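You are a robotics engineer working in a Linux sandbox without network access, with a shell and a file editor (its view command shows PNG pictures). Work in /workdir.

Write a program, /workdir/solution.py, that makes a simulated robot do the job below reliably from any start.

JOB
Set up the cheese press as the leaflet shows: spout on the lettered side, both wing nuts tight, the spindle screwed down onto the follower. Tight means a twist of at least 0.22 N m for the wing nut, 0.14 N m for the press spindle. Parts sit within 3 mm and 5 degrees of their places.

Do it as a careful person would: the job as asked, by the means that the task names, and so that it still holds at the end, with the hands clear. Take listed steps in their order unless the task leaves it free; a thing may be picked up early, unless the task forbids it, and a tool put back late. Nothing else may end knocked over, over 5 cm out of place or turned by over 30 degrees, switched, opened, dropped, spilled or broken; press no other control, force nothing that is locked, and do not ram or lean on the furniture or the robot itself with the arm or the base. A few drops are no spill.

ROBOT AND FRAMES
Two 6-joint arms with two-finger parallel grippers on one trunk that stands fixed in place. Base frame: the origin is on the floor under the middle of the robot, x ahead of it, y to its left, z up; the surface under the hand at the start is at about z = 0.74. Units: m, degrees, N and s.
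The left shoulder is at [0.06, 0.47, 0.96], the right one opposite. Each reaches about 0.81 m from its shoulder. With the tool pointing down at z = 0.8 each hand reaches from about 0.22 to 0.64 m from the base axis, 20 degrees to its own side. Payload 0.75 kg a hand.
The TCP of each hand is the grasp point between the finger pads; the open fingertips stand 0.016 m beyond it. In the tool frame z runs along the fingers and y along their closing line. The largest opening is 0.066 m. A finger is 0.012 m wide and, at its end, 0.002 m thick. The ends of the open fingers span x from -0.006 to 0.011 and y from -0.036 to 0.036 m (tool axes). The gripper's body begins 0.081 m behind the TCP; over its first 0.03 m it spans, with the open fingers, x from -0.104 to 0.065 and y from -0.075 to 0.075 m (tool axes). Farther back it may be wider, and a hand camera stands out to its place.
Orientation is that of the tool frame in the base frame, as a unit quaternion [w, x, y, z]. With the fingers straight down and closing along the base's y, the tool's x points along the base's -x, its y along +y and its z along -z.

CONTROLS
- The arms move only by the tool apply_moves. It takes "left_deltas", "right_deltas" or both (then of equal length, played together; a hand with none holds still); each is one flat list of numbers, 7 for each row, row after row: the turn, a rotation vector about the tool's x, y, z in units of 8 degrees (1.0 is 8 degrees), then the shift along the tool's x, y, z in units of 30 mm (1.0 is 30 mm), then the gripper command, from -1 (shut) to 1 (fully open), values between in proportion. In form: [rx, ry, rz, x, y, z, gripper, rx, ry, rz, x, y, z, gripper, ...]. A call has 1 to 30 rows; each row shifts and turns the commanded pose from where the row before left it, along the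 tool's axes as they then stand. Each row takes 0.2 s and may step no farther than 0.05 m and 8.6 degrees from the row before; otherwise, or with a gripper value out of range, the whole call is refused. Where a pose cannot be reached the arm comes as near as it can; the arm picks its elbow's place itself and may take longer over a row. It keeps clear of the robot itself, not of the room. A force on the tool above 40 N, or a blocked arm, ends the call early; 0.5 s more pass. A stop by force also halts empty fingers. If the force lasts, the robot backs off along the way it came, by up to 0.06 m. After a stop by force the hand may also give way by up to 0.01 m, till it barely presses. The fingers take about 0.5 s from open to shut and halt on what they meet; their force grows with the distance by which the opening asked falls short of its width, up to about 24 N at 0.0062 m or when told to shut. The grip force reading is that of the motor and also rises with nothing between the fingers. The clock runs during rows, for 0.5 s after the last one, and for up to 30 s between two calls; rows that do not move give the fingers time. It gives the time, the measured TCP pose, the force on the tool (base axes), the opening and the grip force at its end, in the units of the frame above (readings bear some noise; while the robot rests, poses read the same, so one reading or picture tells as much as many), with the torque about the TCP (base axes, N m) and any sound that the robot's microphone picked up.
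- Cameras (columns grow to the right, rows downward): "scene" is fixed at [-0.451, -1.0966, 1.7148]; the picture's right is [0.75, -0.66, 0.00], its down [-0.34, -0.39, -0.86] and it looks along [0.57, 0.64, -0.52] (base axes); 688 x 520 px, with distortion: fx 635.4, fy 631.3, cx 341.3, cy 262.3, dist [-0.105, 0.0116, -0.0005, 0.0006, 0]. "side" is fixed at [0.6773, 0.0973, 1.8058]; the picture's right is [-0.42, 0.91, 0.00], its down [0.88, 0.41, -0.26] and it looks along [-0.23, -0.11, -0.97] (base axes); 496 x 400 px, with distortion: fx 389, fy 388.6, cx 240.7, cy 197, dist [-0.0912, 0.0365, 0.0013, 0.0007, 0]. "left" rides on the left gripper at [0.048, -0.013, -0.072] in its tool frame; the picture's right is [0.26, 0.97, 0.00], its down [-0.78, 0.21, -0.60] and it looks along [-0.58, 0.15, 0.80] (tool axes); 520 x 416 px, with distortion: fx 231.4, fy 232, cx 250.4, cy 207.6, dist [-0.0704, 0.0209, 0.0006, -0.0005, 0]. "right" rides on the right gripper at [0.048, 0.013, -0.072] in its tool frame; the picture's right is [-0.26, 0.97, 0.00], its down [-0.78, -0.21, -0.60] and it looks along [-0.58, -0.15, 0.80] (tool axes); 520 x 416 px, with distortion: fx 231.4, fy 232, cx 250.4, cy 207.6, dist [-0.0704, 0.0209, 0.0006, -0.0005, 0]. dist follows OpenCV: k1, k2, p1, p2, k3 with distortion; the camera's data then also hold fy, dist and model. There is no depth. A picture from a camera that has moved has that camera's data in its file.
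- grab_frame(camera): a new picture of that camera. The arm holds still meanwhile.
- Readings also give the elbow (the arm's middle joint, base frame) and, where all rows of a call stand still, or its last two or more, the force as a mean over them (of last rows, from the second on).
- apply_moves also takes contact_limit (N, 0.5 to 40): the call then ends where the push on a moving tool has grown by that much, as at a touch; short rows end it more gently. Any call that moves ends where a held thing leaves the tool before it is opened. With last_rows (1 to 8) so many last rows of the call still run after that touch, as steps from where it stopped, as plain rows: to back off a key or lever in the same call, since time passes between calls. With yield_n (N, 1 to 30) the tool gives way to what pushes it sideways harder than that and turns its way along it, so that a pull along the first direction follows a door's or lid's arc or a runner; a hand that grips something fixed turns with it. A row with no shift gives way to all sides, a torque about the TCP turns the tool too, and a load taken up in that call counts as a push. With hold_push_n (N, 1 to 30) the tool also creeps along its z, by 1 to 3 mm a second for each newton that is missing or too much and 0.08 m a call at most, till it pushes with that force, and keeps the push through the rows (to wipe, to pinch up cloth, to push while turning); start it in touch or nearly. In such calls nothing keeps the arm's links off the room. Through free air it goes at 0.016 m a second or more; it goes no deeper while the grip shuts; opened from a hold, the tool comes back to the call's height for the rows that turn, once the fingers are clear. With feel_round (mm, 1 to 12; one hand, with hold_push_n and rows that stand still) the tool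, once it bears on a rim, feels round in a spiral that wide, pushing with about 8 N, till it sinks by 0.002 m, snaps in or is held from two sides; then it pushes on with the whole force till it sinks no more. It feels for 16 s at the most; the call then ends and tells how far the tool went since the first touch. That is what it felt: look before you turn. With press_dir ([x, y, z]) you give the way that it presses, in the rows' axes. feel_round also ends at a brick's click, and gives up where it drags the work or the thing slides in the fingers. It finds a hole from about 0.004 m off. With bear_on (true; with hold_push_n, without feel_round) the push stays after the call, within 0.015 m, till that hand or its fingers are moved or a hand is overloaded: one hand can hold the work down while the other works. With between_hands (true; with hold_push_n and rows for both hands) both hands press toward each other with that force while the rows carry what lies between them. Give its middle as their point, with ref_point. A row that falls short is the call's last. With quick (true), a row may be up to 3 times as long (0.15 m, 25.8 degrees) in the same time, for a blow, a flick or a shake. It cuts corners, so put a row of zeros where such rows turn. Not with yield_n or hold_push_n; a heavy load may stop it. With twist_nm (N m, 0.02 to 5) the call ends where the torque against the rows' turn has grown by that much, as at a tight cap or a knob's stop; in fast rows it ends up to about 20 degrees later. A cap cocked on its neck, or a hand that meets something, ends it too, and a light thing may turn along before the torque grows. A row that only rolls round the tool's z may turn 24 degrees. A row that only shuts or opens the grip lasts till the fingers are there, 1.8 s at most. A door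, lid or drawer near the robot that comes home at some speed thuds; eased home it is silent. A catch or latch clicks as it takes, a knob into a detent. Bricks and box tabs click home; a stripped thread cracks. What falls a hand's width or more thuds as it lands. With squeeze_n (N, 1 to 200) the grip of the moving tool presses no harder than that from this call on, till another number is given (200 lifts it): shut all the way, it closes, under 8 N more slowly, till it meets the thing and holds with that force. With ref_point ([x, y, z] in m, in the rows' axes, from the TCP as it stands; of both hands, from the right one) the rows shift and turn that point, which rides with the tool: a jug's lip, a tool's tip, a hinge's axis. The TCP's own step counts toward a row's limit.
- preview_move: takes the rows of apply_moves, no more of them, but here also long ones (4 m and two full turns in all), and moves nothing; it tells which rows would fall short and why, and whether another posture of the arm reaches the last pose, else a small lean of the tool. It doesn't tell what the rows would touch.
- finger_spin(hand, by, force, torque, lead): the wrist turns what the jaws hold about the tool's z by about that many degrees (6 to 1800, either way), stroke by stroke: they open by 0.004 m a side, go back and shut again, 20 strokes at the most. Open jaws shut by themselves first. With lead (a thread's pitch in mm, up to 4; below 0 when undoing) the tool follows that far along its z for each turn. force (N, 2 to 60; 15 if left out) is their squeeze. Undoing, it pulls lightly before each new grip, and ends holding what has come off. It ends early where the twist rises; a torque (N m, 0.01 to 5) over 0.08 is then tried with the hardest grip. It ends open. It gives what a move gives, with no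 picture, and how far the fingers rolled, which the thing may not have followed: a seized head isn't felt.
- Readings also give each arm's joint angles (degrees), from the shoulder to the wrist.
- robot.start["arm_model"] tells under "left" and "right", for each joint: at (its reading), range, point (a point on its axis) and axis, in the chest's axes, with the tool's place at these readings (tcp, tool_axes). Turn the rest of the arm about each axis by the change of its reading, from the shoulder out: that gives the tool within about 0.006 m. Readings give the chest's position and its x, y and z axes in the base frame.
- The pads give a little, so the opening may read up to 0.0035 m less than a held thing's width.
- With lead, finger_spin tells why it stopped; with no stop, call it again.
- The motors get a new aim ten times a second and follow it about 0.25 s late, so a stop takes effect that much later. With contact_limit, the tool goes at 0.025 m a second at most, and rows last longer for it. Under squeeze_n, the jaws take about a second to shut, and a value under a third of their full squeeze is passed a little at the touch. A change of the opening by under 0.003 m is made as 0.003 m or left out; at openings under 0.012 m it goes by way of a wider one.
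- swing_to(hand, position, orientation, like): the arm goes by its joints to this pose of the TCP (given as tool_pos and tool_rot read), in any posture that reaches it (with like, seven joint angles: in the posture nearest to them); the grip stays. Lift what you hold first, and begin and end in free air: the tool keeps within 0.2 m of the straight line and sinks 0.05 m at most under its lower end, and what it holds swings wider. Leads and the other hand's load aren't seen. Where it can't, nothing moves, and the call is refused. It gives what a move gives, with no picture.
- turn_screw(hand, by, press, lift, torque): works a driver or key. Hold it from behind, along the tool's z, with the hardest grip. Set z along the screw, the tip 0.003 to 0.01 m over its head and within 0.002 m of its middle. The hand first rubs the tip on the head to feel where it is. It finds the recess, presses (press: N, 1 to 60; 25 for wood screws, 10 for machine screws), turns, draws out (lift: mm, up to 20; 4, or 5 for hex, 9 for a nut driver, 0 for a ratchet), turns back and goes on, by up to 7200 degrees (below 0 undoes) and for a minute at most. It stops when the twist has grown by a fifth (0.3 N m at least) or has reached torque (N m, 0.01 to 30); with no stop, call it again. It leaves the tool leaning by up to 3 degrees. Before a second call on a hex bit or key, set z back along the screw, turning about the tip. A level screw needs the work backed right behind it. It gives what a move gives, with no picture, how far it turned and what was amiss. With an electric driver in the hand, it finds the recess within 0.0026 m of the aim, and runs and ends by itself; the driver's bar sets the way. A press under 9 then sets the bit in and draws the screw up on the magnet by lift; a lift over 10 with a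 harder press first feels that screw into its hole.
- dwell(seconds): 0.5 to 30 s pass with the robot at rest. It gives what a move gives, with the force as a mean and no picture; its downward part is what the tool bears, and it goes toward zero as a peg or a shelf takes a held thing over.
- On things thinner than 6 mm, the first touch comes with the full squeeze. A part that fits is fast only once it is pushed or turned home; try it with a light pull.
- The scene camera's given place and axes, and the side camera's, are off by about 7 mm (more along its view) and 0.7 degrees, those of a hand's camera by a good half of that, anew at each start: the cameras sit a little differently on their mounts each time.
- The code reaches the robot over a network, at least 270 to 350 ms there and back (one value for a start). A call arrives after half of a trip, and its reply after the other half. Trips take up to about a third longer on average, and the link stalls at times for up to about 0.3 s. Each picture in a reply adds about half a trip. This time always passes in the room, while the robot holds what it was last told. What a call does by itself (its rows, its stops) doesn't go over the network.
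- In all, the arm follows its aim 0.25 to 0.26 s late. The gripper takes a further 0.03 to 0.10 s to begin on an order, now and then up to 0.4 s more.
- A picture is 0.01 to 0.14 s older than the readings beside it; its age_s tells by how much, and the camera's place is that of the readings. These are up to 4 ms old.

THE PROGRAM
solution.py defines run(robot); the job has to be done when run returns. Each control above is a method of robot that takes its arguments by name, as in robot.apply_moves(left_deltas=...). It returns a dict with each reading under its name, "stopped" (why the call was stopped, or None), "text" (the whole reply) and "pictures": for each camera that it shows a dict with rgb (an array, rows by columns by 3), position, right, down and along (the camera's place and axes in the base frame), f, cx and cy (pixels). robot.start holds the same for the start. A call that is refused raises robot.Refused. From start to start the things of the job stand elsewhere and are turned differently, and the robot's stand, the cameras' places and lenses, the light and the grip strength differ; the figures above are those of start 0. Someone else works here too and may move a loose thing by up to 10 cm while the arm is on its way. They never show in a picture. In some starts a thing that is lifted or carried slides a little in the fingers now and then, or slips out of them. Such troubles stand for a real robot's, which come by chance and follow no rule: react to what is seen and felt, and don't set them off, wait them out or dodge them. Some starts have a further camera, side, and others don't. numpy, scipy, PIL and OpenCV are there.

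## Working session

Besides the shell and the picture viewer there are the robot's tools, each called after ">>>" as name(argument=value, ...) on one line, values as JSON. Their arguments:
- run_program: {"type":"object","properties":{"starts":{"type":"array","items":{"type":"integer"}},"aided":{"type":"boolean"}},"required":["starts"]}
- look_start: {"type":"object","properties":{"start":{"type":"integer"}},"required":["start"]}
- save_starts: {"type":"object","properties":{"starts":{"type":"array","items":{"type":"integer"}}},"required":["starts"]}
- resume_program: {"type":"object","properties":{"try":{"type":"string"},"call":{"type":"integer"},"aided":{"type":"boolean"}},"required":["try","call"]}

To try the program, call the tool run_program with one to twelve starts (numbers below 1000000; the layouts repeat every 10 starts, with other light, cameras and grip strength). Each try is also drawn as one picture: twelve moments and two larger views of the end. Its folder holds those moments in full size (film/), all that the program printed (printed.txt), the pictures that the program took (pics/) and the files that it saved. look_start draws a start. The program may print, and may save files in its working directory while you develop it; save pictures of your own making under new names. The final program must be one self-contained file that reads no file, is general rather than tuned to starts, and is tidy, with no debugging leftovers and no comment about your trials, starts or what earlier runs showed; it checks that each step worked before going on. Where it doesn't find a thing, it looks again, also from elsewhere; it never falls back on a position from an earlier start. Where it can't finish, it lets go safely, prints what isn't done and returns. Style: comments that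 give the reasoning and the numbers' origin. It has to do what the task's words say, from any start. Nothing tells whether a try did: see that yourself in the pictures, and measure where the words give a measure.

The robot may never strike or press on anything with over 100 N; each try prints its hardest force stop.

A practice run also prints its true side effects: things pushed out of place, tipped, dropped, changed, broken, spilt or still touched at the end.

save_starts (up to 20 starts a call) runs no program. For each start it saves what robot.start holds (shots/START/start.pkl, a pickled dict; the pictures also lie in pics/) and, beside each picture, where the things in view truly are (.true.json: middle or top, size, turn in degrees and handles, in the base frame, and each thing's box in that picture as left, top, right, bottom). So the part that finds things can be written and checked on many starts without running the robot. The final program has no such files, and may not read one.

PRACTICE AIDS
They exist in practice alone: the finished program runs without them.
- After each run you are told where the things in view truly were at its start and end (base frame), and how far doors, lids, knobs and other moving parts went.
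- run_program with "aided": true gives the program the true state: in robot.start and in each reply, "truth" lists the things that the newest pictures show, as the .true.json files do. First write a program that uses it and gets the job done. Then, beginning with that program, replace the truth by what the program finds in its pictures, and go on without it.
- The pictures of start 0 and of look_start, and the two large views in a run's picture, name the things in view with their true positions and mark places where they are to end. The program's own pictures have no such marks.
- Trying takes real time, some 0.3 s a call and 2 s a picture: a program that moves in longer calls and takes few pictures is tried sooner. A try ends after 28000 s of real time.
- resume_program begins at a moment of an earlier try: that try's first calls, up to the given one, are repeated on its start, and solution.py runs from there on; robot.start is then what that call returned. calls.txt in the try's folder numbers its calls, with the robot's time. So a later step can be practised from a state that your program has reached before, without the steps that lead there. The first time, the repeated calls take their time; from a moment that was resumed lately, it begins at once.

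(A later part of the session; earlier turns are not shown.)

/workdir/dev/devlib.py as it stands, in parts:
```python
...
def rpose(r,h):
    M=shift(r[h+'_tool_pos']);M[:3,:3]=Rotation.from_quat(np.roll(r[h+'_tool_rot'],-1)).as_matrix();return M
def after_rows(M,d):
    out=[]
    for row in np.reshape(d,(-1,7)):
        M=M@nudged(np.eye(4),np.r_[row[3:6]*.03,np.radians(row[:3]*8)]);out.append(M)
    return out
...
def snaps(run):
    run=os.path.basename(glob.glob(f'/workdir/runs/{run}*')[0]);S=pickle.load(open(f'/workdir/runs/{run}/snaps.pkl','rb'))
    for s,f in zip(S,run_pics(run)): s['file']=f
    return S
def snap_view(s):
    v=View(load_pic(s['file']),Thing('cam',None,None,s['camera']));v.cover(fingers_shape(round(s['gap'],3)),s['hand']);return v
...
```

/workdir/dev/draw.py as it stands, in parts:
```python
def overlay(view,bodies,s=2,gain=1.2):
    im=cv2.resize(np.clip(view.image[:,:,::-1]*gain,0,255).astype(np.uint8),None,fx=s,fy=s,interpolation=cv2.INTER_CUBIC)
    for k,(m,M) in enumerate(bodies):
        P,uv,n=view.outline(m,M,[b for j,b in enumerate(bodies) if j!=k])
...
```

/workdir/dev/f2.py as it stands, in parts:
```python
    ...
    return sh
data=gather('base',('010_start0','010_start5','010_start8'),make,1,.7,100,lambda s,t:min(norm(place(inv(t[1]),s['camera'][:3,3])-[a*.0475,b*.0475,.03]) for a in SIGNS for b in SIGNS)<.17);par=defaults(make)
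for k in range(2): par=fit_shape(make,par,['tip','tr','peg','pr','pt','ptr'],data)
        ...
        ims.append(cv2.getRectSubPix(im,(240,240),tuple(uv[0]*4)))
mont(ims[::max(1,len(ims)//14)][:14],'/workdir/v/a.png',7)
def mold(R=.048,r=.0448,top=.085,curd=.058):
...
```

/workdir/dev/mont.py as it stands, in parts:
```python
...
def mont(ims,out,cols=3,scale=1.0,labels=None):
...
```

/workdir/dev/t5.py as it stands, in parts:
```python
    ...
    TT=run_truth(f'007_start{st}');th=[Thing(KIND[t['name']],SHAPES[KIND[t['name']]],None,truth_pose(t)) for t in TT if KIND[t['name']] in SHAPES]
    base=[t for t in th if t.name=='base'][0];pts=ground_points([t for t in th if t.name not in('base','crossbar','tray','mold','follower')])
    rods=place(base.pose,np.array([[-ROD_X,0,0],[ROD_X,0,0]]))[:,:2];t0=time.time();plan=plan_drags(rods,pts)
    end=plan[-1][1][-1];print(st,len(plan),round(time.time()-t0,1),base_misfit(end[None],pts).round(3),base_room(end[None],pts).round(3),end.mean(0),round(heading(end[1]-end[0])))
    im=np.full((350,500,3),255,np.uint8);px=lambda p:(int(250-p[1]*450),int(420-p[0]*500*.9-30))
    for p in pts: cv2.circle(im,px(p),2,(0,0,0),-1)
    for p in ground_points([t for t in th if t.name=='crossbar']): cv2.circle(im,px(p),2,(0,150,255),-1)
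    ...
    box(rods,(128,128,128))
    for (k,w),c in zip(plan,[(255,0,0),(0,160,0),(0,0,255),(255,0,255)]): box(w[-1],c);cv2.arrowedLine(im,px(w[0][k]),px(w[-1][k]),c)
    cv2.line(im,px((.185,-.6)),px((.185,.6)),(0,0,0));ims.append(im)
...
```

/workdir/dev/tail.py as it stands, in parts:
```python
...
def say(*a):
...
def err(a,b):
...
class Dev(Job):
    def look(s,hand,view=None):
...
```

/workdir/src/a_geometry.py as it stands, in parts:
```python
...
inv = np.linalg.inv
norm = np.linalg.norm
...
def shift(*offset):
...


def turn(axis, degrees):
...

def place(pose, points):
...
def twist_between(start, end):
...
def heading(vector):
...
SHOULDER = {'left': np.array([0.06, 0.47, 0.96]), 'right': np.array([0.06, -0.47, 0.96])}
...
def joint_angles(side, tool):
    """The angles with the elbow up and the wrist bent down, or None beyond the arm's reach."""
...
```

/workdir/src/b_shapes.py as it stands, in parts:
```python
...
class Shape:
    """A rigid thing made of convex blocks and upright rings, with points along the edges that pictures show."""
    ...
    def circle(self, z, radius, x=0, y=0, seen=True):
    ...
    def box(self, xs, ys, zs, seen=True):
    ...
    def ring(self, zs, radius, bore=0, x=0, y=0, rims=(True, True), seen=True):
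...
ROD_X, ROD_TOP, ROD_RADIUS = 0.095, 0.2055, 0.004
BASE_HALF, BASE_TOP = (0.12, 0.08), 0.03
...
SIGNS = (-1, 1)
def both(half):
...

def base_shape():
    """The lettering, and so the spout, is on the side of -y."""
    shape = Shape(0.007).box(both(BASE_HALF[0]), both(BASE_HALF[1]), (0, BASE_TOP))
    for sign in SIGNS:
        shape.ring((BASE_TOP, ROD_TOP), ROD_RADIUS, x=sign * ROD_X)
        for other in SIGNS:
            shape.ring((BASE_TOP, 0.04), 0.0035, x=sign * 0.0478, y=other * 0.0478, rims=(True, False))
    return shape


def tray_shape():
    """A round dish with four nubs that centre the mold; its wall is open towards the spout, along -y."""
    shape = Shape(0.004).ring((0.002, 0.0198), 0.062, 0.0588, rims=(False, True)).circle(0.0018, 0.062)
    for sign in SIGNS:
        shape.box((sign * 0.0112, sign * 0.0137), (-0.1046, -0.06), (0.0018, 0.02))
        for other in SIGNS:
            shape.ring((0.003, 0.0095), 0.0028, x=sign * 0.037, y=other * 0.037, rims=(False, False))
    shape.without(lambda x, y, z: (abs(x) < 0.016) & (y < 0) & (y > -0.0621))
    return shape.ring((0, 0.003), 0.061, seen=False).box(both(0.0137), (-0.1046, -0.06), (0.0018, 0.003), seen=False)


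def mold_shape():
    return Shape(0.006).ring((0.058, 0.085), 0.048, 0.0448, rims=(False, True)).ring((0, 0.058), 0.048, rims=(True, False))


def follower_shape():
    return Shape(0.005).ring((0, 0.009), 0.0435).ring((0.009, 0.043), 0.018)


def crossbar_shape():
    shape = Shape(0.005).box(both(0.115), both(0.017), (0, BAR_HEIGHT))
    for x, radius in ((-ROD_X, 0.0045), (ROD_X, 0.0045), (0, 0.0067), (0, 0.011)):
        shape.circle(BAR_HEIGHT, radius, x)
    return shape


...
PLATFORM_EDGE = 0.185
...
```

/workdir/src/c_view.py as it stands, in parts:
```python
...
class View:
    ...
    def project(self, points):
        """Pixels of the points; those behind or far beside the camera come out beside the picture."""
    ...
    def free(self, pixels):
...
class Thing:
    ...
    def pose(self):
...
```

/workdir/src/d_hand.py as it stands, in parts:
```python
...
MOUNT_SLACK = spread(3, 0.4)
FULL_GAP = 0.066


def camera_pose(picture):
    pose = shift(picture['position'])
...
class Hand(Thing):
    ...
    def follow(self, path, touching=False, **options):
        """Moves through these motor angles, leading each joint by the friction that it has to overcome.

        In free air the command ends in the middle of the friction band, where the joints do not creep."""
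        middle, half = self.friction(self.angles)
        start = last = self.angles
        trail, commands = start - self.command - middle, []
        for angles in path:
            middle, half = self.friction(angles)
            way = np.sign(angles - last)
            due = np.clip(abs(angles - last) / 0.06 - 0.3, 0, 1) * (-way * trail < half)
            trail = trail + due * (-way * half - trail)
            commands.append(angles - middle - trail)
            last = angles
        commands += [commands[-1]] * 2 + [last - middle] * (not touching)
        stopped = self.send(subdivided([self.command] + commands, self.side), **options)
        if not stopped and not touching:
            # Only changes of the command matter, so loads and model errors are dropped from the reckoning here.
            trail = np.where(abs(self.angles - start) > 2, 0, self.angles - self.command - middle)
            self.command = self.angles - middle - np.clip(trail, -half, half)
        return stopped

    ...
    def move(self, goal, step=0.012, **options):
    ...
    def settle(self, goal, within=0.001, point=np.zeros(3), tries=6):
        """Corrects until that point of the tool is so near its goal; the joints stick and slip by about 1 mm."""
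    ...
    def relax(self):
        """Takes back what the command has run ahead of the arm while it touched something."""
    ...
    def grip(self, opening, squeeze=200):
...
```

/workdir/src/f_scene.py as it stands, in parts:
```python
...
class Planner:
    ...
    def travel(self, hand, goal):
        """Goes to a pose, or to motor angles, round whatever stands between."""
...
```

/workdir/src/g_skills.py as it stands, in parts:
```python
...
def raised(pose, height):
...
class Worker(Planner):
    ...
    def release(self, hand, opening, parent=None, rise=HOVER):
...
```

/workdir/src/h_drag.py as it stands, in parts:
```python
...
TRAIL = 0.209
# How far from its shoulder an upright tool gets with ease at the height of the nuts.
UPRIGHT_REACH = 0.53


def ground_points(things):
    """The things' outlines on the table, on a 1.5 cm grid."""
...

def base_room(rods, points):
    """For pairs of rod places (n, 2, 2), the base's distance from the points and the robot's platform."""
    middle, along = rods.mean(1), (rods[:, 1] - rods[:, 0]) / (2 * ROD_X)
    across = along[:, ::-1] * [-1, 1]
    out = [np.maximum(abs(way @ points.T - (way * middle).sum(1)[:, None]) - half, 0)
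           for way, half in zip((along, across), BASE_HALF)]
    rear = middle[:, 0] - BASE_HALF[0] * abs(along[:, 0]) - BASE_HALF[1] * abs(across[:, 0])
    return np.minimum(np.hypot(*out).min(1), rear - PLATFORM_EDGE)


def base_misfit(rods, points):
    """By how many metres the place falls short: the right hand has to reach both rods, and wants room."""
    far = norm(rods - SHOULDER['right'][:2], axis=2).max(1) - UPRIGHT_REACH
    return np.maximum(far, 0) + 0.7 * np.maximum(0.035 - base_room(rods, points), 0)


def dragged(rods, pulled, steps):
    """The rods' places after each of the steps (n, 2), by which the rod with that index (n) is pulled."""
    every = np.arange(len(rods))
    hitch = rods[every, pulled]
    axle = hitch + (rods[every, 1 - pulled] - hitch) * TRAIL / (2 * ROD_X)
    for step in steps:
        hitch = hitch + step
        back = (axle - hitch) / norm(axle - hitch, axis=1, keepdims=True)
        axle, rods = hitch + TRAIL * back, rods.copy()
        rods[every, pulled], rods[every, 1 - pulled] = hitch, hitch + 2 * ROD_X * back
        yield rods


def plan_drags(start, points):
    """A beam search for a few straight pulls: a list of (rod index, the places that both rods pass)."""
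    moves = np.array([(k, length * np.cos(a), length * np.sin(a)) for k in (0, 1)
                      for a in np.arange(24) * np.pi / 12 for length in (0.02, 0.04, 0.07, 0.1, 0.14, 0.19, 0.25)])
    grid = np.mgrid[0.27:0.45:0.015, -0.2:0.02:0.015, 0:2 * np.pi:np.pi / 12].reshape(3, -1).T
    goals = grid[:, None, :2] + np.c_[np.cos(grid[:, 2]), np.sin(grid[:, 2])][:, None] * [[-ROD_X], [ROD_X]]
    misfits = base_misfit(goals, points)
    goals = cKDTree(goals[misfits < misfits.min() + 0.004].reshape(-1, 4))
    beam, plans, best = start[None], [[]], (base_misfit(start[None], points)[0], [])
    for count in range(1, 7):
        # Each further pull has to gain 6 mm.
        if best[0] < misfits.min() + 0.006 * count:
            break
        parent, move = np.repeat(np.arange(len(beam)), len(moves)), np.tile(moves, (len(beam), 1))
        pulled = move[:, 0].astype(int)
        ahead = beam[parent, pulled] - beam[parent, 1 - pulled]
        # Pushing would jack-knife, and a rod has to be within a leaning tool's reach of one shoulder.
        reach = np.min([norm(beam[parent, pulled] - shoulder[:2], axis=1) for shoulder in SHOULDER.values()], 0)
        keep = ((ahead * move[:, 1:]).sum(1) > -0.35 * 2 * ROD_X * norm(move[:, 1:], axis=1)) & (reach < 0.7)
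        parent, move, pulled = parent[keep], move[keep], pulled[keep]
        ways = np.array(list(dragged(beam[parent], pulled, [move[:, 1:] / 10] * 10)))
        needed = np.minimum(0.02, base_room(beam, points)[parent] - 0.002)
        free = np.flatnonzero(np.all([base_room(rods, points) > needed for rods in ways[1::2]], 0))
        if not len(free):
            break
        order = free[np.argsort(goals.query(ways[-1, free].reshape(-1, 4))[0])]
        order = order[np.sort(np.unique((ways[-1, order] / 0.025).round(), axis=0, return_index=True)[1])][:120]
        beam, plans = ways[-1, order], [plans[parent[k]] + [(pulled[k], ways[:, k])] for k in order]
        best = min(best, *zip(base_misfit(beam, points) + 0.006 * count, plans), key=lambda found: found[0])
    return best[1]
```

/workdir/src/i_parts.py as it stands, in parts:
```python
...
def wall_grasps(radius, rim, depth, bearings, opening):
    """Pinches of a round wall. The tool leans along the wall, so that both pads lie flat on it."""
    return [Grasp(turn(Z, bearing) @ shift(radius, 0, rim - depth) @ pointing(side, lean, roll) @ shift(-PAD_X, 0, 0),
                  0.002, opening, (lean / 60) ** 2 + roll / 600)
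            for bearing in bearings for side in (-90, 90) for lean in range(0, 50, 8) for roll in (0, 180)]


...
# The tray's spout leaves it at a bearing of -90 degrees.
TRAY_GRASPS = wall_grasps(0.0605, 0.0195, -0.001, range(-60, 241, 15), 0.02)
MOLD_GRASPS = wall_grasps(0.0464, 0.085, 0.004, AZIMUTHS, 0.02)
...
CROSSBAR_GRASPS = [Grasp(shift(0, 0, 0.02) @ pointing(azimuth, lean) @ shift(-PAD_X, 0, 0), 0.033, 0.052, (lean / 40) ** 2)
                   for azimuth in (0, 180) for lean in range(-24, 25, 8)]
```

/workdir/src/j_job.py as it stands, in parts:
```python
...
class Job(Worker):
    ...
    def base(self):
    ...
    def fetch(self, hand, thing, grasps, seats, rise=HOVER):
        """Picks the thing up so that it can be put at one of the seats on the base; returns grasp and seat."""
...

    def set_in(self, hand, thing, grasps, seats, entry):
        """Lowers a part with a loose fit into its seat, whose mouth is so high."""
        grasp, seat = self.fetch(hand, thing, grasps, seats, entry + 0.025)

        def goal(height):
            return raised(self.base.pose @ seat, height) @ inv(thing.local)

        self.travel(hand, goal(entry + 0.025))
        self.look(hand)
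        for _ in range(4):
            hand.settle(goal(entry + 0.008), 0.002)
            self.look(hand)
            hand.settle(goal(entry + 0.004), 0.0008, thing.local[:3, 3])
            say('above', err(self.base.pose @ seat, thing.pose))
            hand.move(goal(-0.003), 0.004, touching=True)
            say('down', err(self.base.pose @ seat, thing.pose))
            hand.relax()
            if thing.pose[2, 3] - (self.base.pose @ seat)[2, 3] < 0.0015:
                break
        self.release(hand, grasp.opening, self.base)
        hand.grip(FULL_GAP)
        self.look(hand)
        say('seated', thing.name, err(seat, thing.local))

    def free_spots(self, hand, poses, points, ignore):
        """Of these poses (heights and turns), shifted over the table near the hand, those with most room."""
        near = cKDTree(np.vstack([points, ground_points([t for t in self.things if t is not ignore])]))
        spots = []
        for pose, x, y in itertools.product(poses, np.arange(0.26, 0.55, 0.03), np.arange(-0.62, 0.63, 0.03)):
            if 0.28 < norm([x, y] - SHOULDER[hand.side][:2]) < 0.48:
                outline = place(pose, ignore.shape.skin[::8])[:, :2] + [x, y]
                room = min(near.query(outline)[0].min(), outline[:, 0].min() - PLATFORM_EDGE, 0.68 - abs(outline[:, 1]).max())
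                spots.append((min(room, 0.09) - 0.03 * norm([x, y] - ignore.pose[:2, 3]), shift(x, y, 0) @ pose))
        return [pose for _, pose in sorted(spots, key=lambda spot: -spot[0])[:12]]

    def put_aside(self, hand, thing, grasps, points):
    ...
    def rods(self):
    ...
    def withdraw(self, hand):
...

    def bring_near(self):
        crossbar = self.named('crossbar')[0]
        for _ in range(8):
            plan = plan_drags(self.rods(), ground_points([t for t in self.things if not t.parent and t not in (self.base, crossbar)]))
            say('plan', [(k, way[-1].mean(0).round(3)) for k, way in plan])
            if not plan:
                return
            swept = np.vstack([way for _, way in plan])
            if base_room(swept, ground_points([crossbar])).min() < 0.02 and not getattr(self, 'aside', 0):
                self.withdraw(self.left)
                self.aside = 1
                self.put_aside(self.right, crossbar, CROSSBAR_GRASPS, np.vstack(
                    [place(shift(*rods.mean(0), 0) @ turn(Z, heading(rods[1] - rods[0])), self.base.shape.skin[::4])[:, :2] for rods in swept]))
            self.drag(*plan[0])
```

View /workdir/v/c.png

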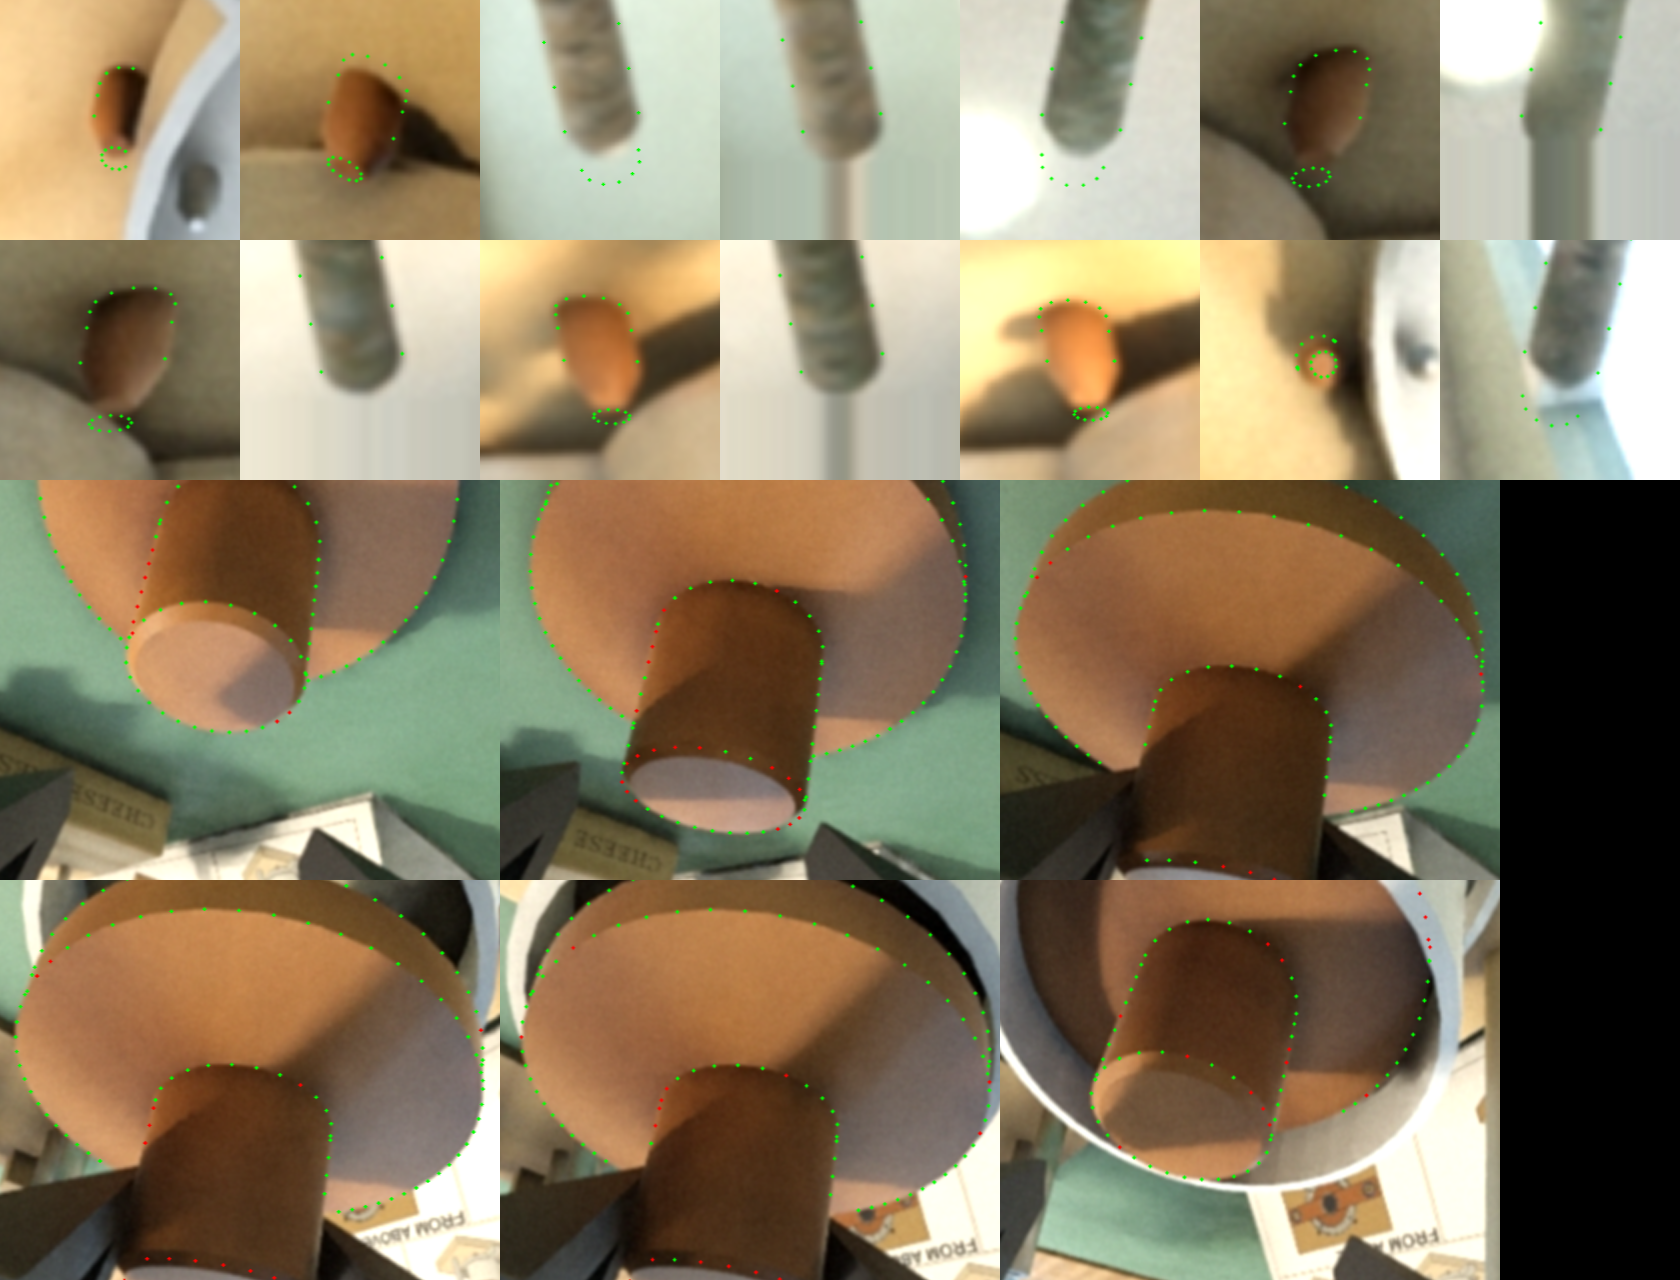

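```bash
cd /workdir; python3 - <<'E'
p='/workdir/src/b_shapes.py';s=open(p).read()
a=s.index('def base_shape');b=s.index('def tray_shape')
s=s[:a]+'''def base_shape():
    """The lettering, and so the spout, is on the side of -y. Rods and pegs taper at their ends."""
    shape = Shape(0.006).box(both(BASE_HALF[0]), both(BASE_HALF[1]), (0, BASE_TOP))
    shape.rounding = 0.0025
    for sign in SIGNS:
        shape.ring((BASE_TOP, 0.2015), ROD_RADIUS, x=sign * ROD_X, rims=(True, False))
        shape.ring((0.2015, ROD_TOP), 0.003, x=sign * ROD_X, seen=False)
        for other in SIGNS:
            shape.ring((BASE_TOP, 0.038), 0.0038, x=sign * 0.0475, y=other * 0.0475, rims=(True, False))
            shape.ring((0.038, 0.042), 0.002, x=sign * 0.0475, y=other * 0.0475, seen=False)
    return shape


'''+s[b:]
a=s.index('def mold_shape');b=s.index('def crossbar_shape')
s=s[:a]+'''def mold_shape():
    """It is filled with curd up to 58 mm."""
    shape = Shape(0.005).ring((0.058, 0.085), 0.048, 0.0448, rims=(False, True)).circle(0.0016, 0.048)
    return shape.ring((0, 0.0584), 0.048, rims=(False, False)).circle(0.0584, 0.0445)


def follower_shape():
    shape = Shape(0.004).ring((0, 0.008), 0.0435).ring((0.008, 0.0425), 0.0178, rims=(True, False))
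    return shape.ring((0.0425, 0.045), 0.0155, seen=False).circle(0.045, 0.0155)


'''+s[b:]
s=s.replace("(0, 0.0067), (0, 0.011)","(0, 0.0068), (0, 0.011)")
open(p,'w').write(s)
E
cat > dev/calls.py <<'E'
from devlib import *
run=glob.glob(f'/workdir/runs/{sys.argv[1]}*')[0];L=pickle.load(open(run+'/log.pkl','rb'));a,b=int(sys.argv[2]),int(sys.argv[3]);last={}
for i,(n,k,r) in enumerate(L[:b]):
    h='left' if 'left_deltas' in k or k.get('hand')=='left' else 'right'
    if n=='grab_frame':
        if i>=a: print(i+1,'pic',k['camera'])
        continue
    M=rpose(r,h)
    if i>=a and h in last:
        q=joint_angles(h,M);q0=joint_angles(h,last[h]);s=''
        if n=='apply_moves':
            W=after_rows(last[h],k[h+'_deltas']);s=f"rows {len(W)} cmd {(twist_between(last[h],W[-1])[:3]*1000).round(1)} peak {max([(twist_between(last[h],w)[:3]*1000).round(1) for w in W],key=norm)}"
        t=twist_between(last[h],M)
        print(i+1,n[:5],h[0],s,'moved',(t[:3]*1000).round(1),np.degrees(t[3:]).round(1),'F',r[h+'_wrist_force'],'Tz',r[h+'_ft_torque'][2],'gap',r[h+'_finger_gap'],{x:y for x,y in k.items() if 'deltas' not in x and x!='squeeze_n'} or '',(r['stopped'] or '')[:40])
    for h in('left','right'): last[h]=rpose(r,h)
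E
cd dev; python3 calls.py 010_start8 88 116
```

```text
89 pic left
90 apply l rows 30 cmd [  47.1 -381.   213.9] peak [  47.1 -381.   213.9] moved [  43.4 -380.1  207.1] [   0.4    8.6 -129.8] F [-8.5, 9.3, -9.1] Tz 0.02 gap 0.0039  
91 apply l rows 13 cmd [  15.2  -39.4 -174.6] peak [  14.4  -37.2 -187.3] moved [  17.3  -39.6 -181.2] [-3.8 -2.5 -7.5] F [0.3, -0.1, -5.0] Tz 0.04 gap 0.0039  
92 pic left
93 apply l rows 4 cmd [ 3.8 -5.7 -5.9] peak [  4.3  -6.8 -13.1] moved [ 3.6 -7.  -5.8] [ 0.1 -2.1 -0.4] F [0.8, 0.0, -4.8] Tz -0.05 gap 0.0039  
94 pic left
95 apply l rows 4 cmd [-0.   0.2 -4.5] peak [ -0.    3.  -13.9] moved [-0.8  0.8 -4.3] [-0.3  0.2 -0. ] F [-4.2, 5.0, -5.2] Tz 0.07 gap 0.0039  
96 apply l rows 4 cmd [-0.   0.1 -0.1] peak [ 0.9  1.5 -8.2] moved [-0.1 -0.5 -0.7] [0.2 0.3 0. ] F [-3.0, 3.3, -4.9] Tz 0.05 gap 0.0039  
97 apply l rows 4 cmd [ 0.5 -0.2  0.2] peak [1.6 0.2 8.5] moved [ 1.3 -0.7  1.8] [-0.1 -0.6 -0.1] F [-5.8, 6.6, -5.0] Tz 0.02 gap 0.0039  
98 apply l rows 4 cmd [-0.3  0.6 -1.1] peak [0.8 1.  7.2] moved [-0.3 -0.7  0.9] [-0.3  0.1 -0.1] F [3.4, -2.8, -4.4] Tz -0.02 gap 0.0039  
99 apply l rows 4 cmd [-0.4  0.5 -1.1] peak [1.4 1.8 6.7] moved [-0.8  0.6 -3. ] [0.  0.2 0.4] F [4.4, -4.8, -3.8] Tz -0.05 gap 0.0039  
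100 apply l rows 4 cmd [ 0.2  0.7 -0.2] peak [1.8 1.4 9.7] moved [-0.8  1.  -1.3] [ 0.5  0.1 -0.3] F [-4.2, 3.4, -4.6] Tz -0.05 gap 0.0039  
101 apply l rows 8 cmd [ -0.6   4.1 -37.8] peak [ -0.6   4.1 -37.8] moved [  2.8  -1.  -15.8] [-0.8 -0.   0.6] F [-4.0, 4.3, 6.1] Tz 0.09 gap 0.0039  
102 apply l rows 1 cmd [ 2.1 -4.6 19.7] peak [ 2.1 -4.6 19.7] moved [ 1.3 -0.3  2.7] [0.2 0.2 0. ] F [-6.9, 7.2, -2.7] Tz 0.01 gap 0.0039  
103 apply l rows 5 cmd [-1.   1.8 22. ] peak [-4.2  4.  24.7] moved [-2.5  2.6  5.6] [ 1.5  0.6 -0.6] F [3.9, -3.6, -6.7] Tz -0.07 gap 0.0039  
104 apply l rows 5 cmd [ 0.7 -0.1  5.8] peak [ 0.8 -0.5 14.1] moved [-1.6  0.9 -5.9] [-0.1  0.2  0.4] F [8.2, -8.0, -9.2] Tz 0.03 gap 0.0039  
105 apply l rows 5 cmd [ 0.1 -0.5  8. ] peak [ 2.5 -1.5 21. ] moved [0.5 1.3 0.1] [ 0.  -0.1 -0.2] F [17.5, -17.0, -10.4] Tz -0.11 gap 0.0039  
106 apply l rows 5 cmd [-0.  -0.4  6.6] peak [ 1.  -2.5 19.4] moved [-0.2  0.3  1.1] [-0.   0.   0.1] F [20.0, -18.9, -12.1] Tz -0.07 gap 0.0039  
107 apply l rows 5 cmd [ 0.2 -0.6  5.4] peak [ 1.3 -2.6 18.1] moved [-1.4  0.2 -0.4] [ 0.4  0.2 -0.3] F [14.1, -12.2, -14.0] Tz 0.06 gap 0.0039  
108 apply l rows 5 cmd [ 0.5 -0.6  5.6] peak [ 3.3 -3.6 19.7] moved [ 0.1 -1.3  2.3] [-0.4  0.2  0.3] F [23.7, -23.2, -14.0] Tz -0.06 gap 0.0039  
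109 pic left
110 apply l rows 5 cmd [ 0.6 -1.1  1.7] peak [ 3.8 -1.6 13. ] moved [1.5 0.3 1.4] [-0.  -0.7 -0.1] F [12.6, -13.6, -14.9] Tz 0.05 gap 0.0039  
111 apply l rows 4 cmd [-0.  0. -0.] peak [ 1.9 -3.4 13.8] moved [ 0.2 -2.3  3.4] [-0.4 -0.3  0.1] F [21.6, -20.9, -12.6] Tz -0.05 gap 0.0039  
112 apply l rows 4 cmd [-0.  0. -0.] peak [0.3 0.8 8.3] moved [-1.7  0.5 -1.1] [ 0.2  0.3 -0.4] F [17.5, -15.4, -13.8] Tz -0.01 gap 0.0039  
113 apply l rows 4 cmd [ 0.2 -0.1  0.1] peak [ 3.6 -0.4 11.4] moved [ 0.9  0.9 -0.4] [-0.1 -0.1  0.4] F [-3.2, 1.8, -3.2] Tz 0.05 gap 0.0039  stopped in row 4 (left hand): the force 
114 apply l rows 6 cmd [ -0.5   1.  -28.5] peak [ -0.5   1.  -28.5] moved [ 2.9 -2.  -9. ] [-1.2 -0.4  0.5] F [-2.9, 3.9, 11.5] Tz 0.04 gap 0.0039  
115 apply l rows 1 cmd [ 3.3 -2.4 19.6] peak [ 3.3 -2.4 19.6] moved [-0.3  0.   0.2] [0.  0.2 0.3] F [-2.6, 2.5, -1.3] Tz 0.05 gap 0.0039  
116 apply l rows 5 cmd [-1.1  0.6 22.1] peak [ 1.  -0.4 34.9] moved [-3.2  4.3  3. ] [ 1.8  0.8 -0.6] F [7.7, -8.5, -6.4] Tz -0.07 gap 0.0036  
```

```bash
cd /workdir; cat > dev/lag.py <<'E'
from devlib import *
run=glob.glob(f'/workdir/runs/{sys.argv[1]}*')[0];L=pickle.load(open(run+'/log.pkl','rb'));a,b=int(sys.argv[2]),int(sys.argv[3])
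st=pickle.load(open(f'/workdir/shots/{run.split("start")[1]}/start.pkl','rb'));C={h:rpose(st,h) for h in('left','right')}
for i,(n,k,r) in enumerate(L[:b]):
    if n!='apply_moves': continue
    h='left' if 'left_deltas' in k else 'right';C[h]=after_rows(C[h],k[h+'_deltas'])[-1];M=rpose(r,h)
    if r['stopped']: C[h]=M
    if i>=a:
        q=joint_angles(h,M);c=joint_angles(h,C[h]);print(i+1,h[0],q.round(1),'q-cmd',None if c is None else (q-c).round(2),'cmd-meas mm',(twist_between(M,C[h])[:3]*1000).round(1),r[h+'_wrist_force'],r[h+'_ft_torque'])
E
cd dev; python3 lag.py 010_start8 80 122
```

```text
81 l [ -32.8   18.8  115.    47.9   60.8 -126.4] q-cmd [-0.03 -0.32 -0.05 -0.78 -0.    0.04] cmd-meas mm [ 1.2  1.4 -0.9] [-1.4, 0.6, 0.1] [-0.14, -0.02, -0.09]
83 l [ -33.1   21.7  115.7   49.    59.4 -128.6] q-cmd [-0.23 -0.15 -0.16 -0.68  0.01  0.26] cmd-meas mm [ 0.9  2.7 -0.4] [-1.5, 1.5, -0.4] [-0.19, -0.03, -0.02]
84 l [ -32.8   21.7  115.7   49.    59.3 -128.9] q-cmd [-0.11  0.04 -0.16 -0.7  -0.11  0.07] cmd-meas mm [0.9 2.1 0.9] [0.3, 0.2, -1.0] [-0.06, 0.0, 0.04]
86 l [ -32.8   24.3  116.2   50.3   57.1 -131.1] q-cmd [-0.14 -0.2  -0.04 -0.67 -0.07  0.54] cmd-meas mm [ 1.2  1.9 -0.3] [-0.7, 0.4, -1.8] [0.07, -0.03, -0.01]
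87 l [ -32.8   24.2  116.2   50.4   57.  -131.6] q-cmd [-0.17 -0.24 -0.02 -0.64 -0.13  0.04] cmd-meas mm [ 1.1  2.2 -0.5] [0.1, -0.8, 0.7] [-0.02, 0.0, 0.05]
88 l [ -32.8   18.9  115.4   47.3   61.3 -127. ] q-cmd [-0.14  0.12  0.23 -1.02 -0.28 -0.45] cmd-meas mm [3.6 1.6 3.6] [1.4, -0.9, -5.6] [0.01, -0.11, 0.08]
90 l [-44.7  35.5  41.6 -12.4  71.5  21.3] q-cmd [ 0.   -0.08  0.76  0.43  0.41 -1.  ] cmd-meas mm [ 0.9 -2.8  5.4] [-8.5, 9.3, -9.1] [-0.01, 0.18, 0.02]
91 l [-44.7  46.6  58.1 -24.8  43.2  41.9] q-cmd [ 0.29  0.48  1.06 -0.18  0.05 -0.26] cmd-meas mm [ 1.2 -5.3 12.9] [0.3, -0.1, -5.0] [-0.08, 0.05, 0.04]
93 l [-45.3  48.1  56.8 -23.5  41.5  42.1] q-cmd [ 0.13  0.72  0.49  0.38  0.4  -0.7 ] cmd-meas mm [ 1.5 -4.1 13. ] [0.8, 0.0, -4.8] [0.04, 0.17, -0.05]
95 l [-45.2  48.1  57.7 -24.5  40.7  43. ] q-cmd [ 0.17  0.38  1.19 -0.12 -0.03 -0.34] cmd-meas mm [ 2.3 -4.8 12.7] [-4.2, 5.0, -5.2] [-0.16, 0.09, 0.07]
96 l [-45.2  48.4  57.1 -24.2  41.3  42.5] q-cmd [ 0.12  0.71  0.55  0.23  0.57 -0.84] cmd-meas mm [ 2.4 -4.2 13.3] [-3.0, 3.3, -4.9] [-0.09, 0.02, 0.05]
97 l [-45.2  48.4  56.9 -23.9  41.   42.6] q-cmd [ 0.08  0.69  0.34  0.54  0.5  -0.96] cmd-meas mm [ 1.5 -3.7 11.8] [-5.8, 6.6, -5.0] [-0.18, 0.15, 0.02]
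98 l [-45.2  48.3  57.  -24.5  41.   43.1] q-cmd [ 0.07  0.65  0.2   0.12  0.44 -0.62] cmd-meas mm [ 1.6 -2.4  9.8] [3.4, -2.8, -4.4] [0.01, 0.29, -0.02]
99 l [-45.2  48.3  57.6 -24.6  40.4  42.8] q-cmd [ 0.01  0.62  0.64  0.08 -0.09 -0.9 ] cmd-meas mm [ 2.  -2.5 11.7] [4.4, -4.8, -3.8] [0.11, 0.3, -0.05]
100 l [-45.2  48.3  57.6 -24.3  40.8  42.9] q-cmd [-0.08  0.64  0.65  0.45  0.17 -0.92] cmd-meas mm [ 3.1 -2.9 12.7] [-4.2, 3.4, -4.6] [-0.01, 0.1, -0.05]
101 l [-45.1  49.8  58.3 -26.2  38.2  44.4] q-cmd [-0.14 -0.72 -0.37  0.56  0.7  -1.86] cmd-meas mm [ 0.6  1.5 -9.3] [-4.0, 4.3, 6.1] [0.64, 0.34, 0.09]
102 l [-45.   50.   57.3 -25.7  39.2  43.8] q-cmd [ 0.1   0.64 -0.34  0.74  1.13 -1.38] cmd-meas mm [ 1.1 -3.   7.7] [-6.9, 7.2, -2.7] [-0.03, 0.21, 0.01]
103 l [-45.   49.5  56.4 -24.   41.9  42.5] q-cmd [ 0.04  2.14 -0.43  0.68  0.88 -1.07] cmd-meas mm [ 2.1 -3.4 24. ] [3.9, -3.6, -6.7] [0.0, 0.3, -0.07]
104 l [-45.1  49.5  57.7 -24.5  40.7  42.8] q-cmd [-0.03  2.88  0.18  0.38  0.36 -1.01] cmd-meas mm [ 4.2 -4.1 35.7] [8.2, -8.0, -9.2] [-0.01, 0.14, 0.03]
105 l [-44.9  49.4  57.9 -24.7  40.7  43.3] q-cmd [ 0.11  3.5   0.36  0.21  0.12 -0.6 ] cmd-meas mm [ 3.4 -5.6 43.7] [17.5, -17.0, -10.4] [0.1, 0.28, -0.11]
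106 l [-44.9  49.2  58.1 -24.7  40.7  43.2] q-cmd [ 0.12  3.93  0.51  0.26 -0.13 -0.67] cmd-meas mm [ 3.2 -6.  49.2] [20.0, -18.9, -12.1] [0.1, 0.25, -0.07]
107 l [-45.   49.2  57.8 -24.4  41.4  43. ] q-cmd [ 0.05  4.41  0.39  0.6   0.28 -0.83] cmd-meas mm [ 4.4 -6.6 55.1] [14.1, -12.2, -14.0] [-0.07, -0.06, 0.06]
108 l [-45.   49.2  57.6 -24.7  41.4  42.7] q-cmd [ 0.03  4.87  0.12  0.37  0.37 -1.15] cmd-meas mm [ 4.5 -5.5 58.4] [23.7, -23.2, -14.0] [0.04, 0.28, -0.06]
110 l [-45.   49.   57.8 -24.4  40.9  43.1] q-cmd [ 0.14  4.76  0.36  0.43  0.22 -0.83] cmd-meas mm [ 3.5 -6.8 58.8] [12.6, -13.6, -14.9] [-0.09, -0.01, 0.05]
111 l [-45.1  48.9  57.5 -24.4  40.8  42.9] q-cmd [-0.01  4.68  0.04  0.48  0.07 -1.07] cmd-meas mm [ 3.3 -4.5 55.4] [21.6, -20.9, -12.6] [0.06, 0.28, -0.05]
112 l [-45.1  48.9  57.6 -24.6  41.2  43.2] q-cmd [-0.01  4.67  0.12  0.28  0.5  -0.77] cmd-meas mm [ 5.  -4.9 56.4] [17.5, -15.4, -13.8] [-0.06, 0.28, -0.01]
113 l [-45.1  48.8  58.  -24.5  40.7  43. ] q-cmd [0. 0. 0. 0. 0. 0.] cmd-meas mm [0. 0. 0.] [-3.2, 1.8, -3.2] [-0.1, 0.0, 0.05]
114 l [-45.   49.7  58.6 -26.4  38.2  44.5] q-cmd [ 0.07 -1.27 -0.84  0.09  0.61 -1.05] cmd-meas mm [ -3.4   3.  -19.5] [-2.9, 3.9, 11.5] [0.7, 0.46, 0.04]
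115 l [-45.   49.6  58.6 -26.2  38.3  44. ] q-cmd [-0.06 -0.02 -0.04  0.22  0.09 -0.56] cmd-meas mm [ 0.4  0.1 -0.2] [-2.6, 2.5, -1.3] [0.03, 0.03, 0.05]
116 l [-45.   49.1  58.1 -24.3  41.   42.7] q-cmd [ 0.04  1.21  0.78  0.01 -0.29 -0.16] cmd-meas mm [ 2.4 -3.6 18.9] [7.7, -8.5, -6.4] [0.08, 0.24, -0.07]
117 l [-45.1  49.1  57.2 -24.4  41.5  42.6] q-cmd [-0.06  1.5   0.18  0.09 -0.03 -0.34] cmd-meas mm [ 2.3 -1.7 18.7] [7.6, -7.9, -5.6] [0.08, 0.26, -0.11]
118 l [-45.   49.   57.2 -24.2  42.   42.7] q-cmd [-0.03  1.74  0.13  0.29  0.45 -0.43] cmd-meas mm [ 3.3 -2.9 22.1] [-1.3, 1.6, -6.9] [-0.19, 0.1, 0.08]
119 l [-45.   49.   57.3 -24.4  41.3  42.6] q-cmd [-0.02  1.94  0.23  0.14  0.26 -0.63] cmd-meas mm [ 3.3 -2.9 24.8] [-1.0, -0.1, -7.4] [-0.15, 0.02, 0.09]
120 l [-45.   48.9  57.5 -24.8  41.2  43.2] q-cmd [-0.01  2.09  0.42 -0.23  0.1  -0.2 ] cmd-meas mm [ 3.8 -2.9 27.2] [3.6, -4.5, -8.8] [-0.05, 0.11, 0.02]
121 l [-45.   48.8  57.5 -24.3  41.   42.9] q-cmd [-0.03  2.14  0.43  0.3  -0.09 -0.52] cmd-meas mm [ 2.9 -3.4 28.1] [3.9, -4.7, -8.6] [-0.12, 0.01, 0.05]
```

```bash
cd /workdir
python3 - <<'E'
p='/workdir/src/h_drag.py';s=open(p).read()
s=s.replace('''# How far from its shoulder an upright tool gets with ease at the height of the nuts.
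UPRIGHT_REACH = 0.53
''','''# How far from its shoulder an upright tool gets with ease at the height of the nuts. The filled mold is the
# heaviest part; much beyond the second distance the shoulder cannot lift it.
UPRIGHT_REACH, LADEN_REACH = 0.51, 0.55
''')
a=s.index('def base_misfit');b=s.index('def dragged')
s=s[:a]+'''def too_far_from_right(rods):
    """The right hand works on both rods."""
    return np.maximum(norm(rods - SHOULDER['right'][:2], axis=2).max(1) - UPRIGHT_REACH, 0)


def too_far_from_left(rods):
    """The left hand works on the base's middle."""
    return np.maximum(norm(rods.mean(1) - SHOULDER['left'][:2], axis=1) - LADEN_REACH, 0)


'''+s[b:]
s=s.replace('''def plan_drags(start, points):
    """A beam search for a few straight pulls: a list of (rod index, the places that both rods pass)."""
''','''def plan_drags(start, points, too_far):
    """A beam search for a few straight pulls: a list of (rod index, the places that both rods pass)."""
    def misfit(rods):
        return too_far(rods) + 0.5 * np.maximum(0.03 - base_room(rods, points), 0) + (base_room(rods, points) < 0.008)

''')
s=s.replace("0.27:0.45:0.015, -0.2:0.02:0.015","0.27:0.52:0.012, -0.22:0.15:0.02").replace("base_misfit(goals, points)","misfit(goals)").replace("base_misfit(start[None], points)","misfit(start[None])").replace("base_misfit(beam, points)","misfit(beam)")
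s=s.replace("needed = np.minimum(0.02, base_room","needed = np.minimum(0.016, base_room")
open(p,'w').write(s)
p='/workdir/src/d_hand.py';s=open(p).read()
s=s.replace('''        trail, commands = start - self.command - middle, []
''','''        trail, commands = np.clip(start - self.command - middle, -MOST_TRAIL, MOST_TRAIL), []
''').replace("FULL_GAP = 0.066\n","FULL_GAP = 0.066\n# A command never runs farther ahead of a joint than this (degrees); the motors are at their limit by then.\nMOST_TRAIL = 2.5\n")
open(p,'w').write(s)
p='/workdir/src/i_parts.py';s=open(p).read()
s=s.replace("(lean / 60) ** 2 + roll / 600","(lean / 45) ** 2 + roll / 600").replace("wall_grasps(0.0605, 0.0195,","wall_grasps(0.0604, 0.0198,")
open(p,'w').write(s)
p='/workdir/src/j_job.py';s=open(p).read()
a=s.index('    def set_in');b=s.index('    def free_spots')
s=s[:a]+'''    def lower(self, hand, goal, height, floor, step=0.006):
        """Brings the held thing down in stages till it is at the floor or rests on something; returns its height.

        The arm gives about 1 mm for 0.4 N, so a stage that is not followed presses with no more than 3 N."""
        stalls = 0
        while stalls < 2 and height > floor:
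            hand.move(goal(height - step), 0.003, touching=True)
            before, height = height, hand.held.pose[2, 3] - (goal(0) @ hand.held.local)[2, 3]
            stalls = stalls + 1 if before - height < step / 3 else 0
            say('  down', err(goal(0) @ hand.held.local, hand.held.pose), hand.force)
        return height

    def set_in(self, hand, thing, grasps, seats, entry):
        """Lowers a part with a loose fit into its seat, whose mouth is so high."""
        grasp, seat = self.fetch(hand, thing, grasps, seats, entry + 0.025)

        def goal(height):
            return raised(self.base.pose @ seat, height) @ inv(thing.local)

        self.travel(hand, goal(entry + 0.025))
        self.look(hand)
        for _ in range(4):
            hand.settle(goal(entry + 0.01), 0.003)
            self.look(hand)
            hand.settle(goal(entry + 0.005), 0.0012, thing.local[:3, 3], 4)
            say('above', err(self.base.pose @ seat, thing.pose))
            height = self.lower(hand, goal, entry + 0.005, -0.002)
            hand.relax()
            if height < 0.003:
                break
        self.release(hand, grasp.opening, self.base)
        hand.grip(FULL_GAP)
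        self.look(hand)
        say('seated', thing.name, err(seat, thing.local))

'''+s[b:]
s=s.replace("def bring_near(self):","def bring_near(self, too_far):").replace("crossbar)]))\n            say","crossbar)]), too_far)\n            say")
s=s.replace('''            if base_room(swept, ground_points([crossbar])).min() < 0.02 and not getattr(self, 'aside', 0):
                self.withdraw(self.left)
                self.aside = 1
                self.put_aside(self.right, crossbar, CROSSBAR_GRASPS, np.vstack(
                    [place(shift(*rods.mean(0), 0) @ turn(Z, heading(rods[1] - rods[0])), self.base.shape.skin[::4])[:, :2] for rods in swept]))
''','''            if base_room(swept, ground_points([crossbar]), False).min() < 0.02:
                self.withdraw(self.left)
                self.put_aside(self.right, crossbar, CROSSBAR_GRASPS, np.mgrid[0.2:0.5:0.02, -0.35:0.3:0.02].reshape(2, -1).T)
''')
open(p,'w').write(s)
p='/workdir/src/h_drag.py';s=open(p).read()
s=s.replace("def base_room(rods, points):","def base_room(rods, points, platform=True):").replace("rear - PLATFORM_EDGE)","rear - PLATFORM_EDGE if platform else np.inf)")
open(p,'w').write(s)
p='/workdir/dev/t5.py';s=open(p).read()
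s=s.replace("""pts=ground_points([t for t in th if t.name not in('base','crossbar','tray','mold','follower')])""","""pts0=ground_points([t for t in th if t.name not in('base','crossbar')]);pts=ground_points([t for t in th if t.name not in('base','crossbar','tray','mold','follower')])""")
s=s.replace("plan=plan_drags(rods,pts)","p1=plan_drags(rods,pts0,too_far_from_left);mid=p1[-1][1][-1];plan=p1+plan_drags(mid,pts,too_far_from_right)").replace("len(plan),round","len(p1),too_far_from_left(mid[None]).round(3),len(plan),round").replace("base_misfit(end[None],pts)","too_far_from_right(end[None])").replace("for p in pts:","for p in pts0:").replace("(255,0,255)]","(255,0,255),(0,160,160),(160,160,0),(0,0,0)]")
open(p,'w').write(s)
E
cd dev; python3 t5.py
```

```text
0 2 [0.] 4 0.7 [0.] [0.032] [ 0.317 -0.206] -92
1 1 [0.001] 2 0.1 [0.009] [0.029] [ 0.364  -0.0623] 144
2 2 [0.] 6 1.0 [0.] [0.03] [ 0.3024 -0.1195] -90
3 2 [0.] 4 0.6 [0.] [0.026] [ 0.3264 -0.1548] -109
4 2 [0.] 4 0.5 [0.003] [0.021] [ 0.2949 -0.1107] 88
5 1 [0.] 4 0.6 [0.] [0.02] [ 0.2859 -0.2038] 90
6 1 [0.] 7 1.4 [0.] [0.014] [ 0.2807 -0.1079] -90
7 1 [0.] 3 0.4 [0.] [0.028] [ 0.3183 -0.1521] -90
8 2 [0.] 4 0.7 [0.] [0.035] [ 0.3259 -0.1757] -103
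9 2 [0.] 4 0.5 [0.] [0.023] [ 0.3375 -0.169 ] -120
```

```bash
cd /workdir/dev; cat > t7.py <<'E'
from devlib import *
ims=[]
for run in('010_start5','010_start8'):
  c=[]
  for s in snaps(run):
    v=snap_view(s);uv=v.project(np.array([(.18,y,.76) for y in np.arange(-.5,.5,.02)]));k=v.free(uv).sum()
    if k>8: c.append((s['camera'][0,3],len(c),v,s))
  c.sort()
  for _,_,v,s in (c[0],c[len(c)//2],c[-1]):
    im=cv2.resize(np.clip(255*(v.image[:,:,::-1]/255)**.55,0,255).astype(np.uint8),None,fx=1.2,fy=1.2)
    for x,z,col in((.16,.74,(0,0,255)),(.185,.74,(0,255,255)),(.16,.8,(255,0,0)),(.185,.8,(255,255,0))):
        for p in v.project(np.array([(x,y,z) for y in np.arange(-.6,.6,.02)])): cv2.circle(im,tuple((p*1.2).astype(int)),1,col,-1)
    cv2.putText(im,str(s['camera'][:3,3].round(2)),(5,20),0,.6,(0,255,255),1);ims.append(im)
mont(ims,'/workdir/v/a.png',3)
E
python3 t7.py
```

```text
(no output)
```

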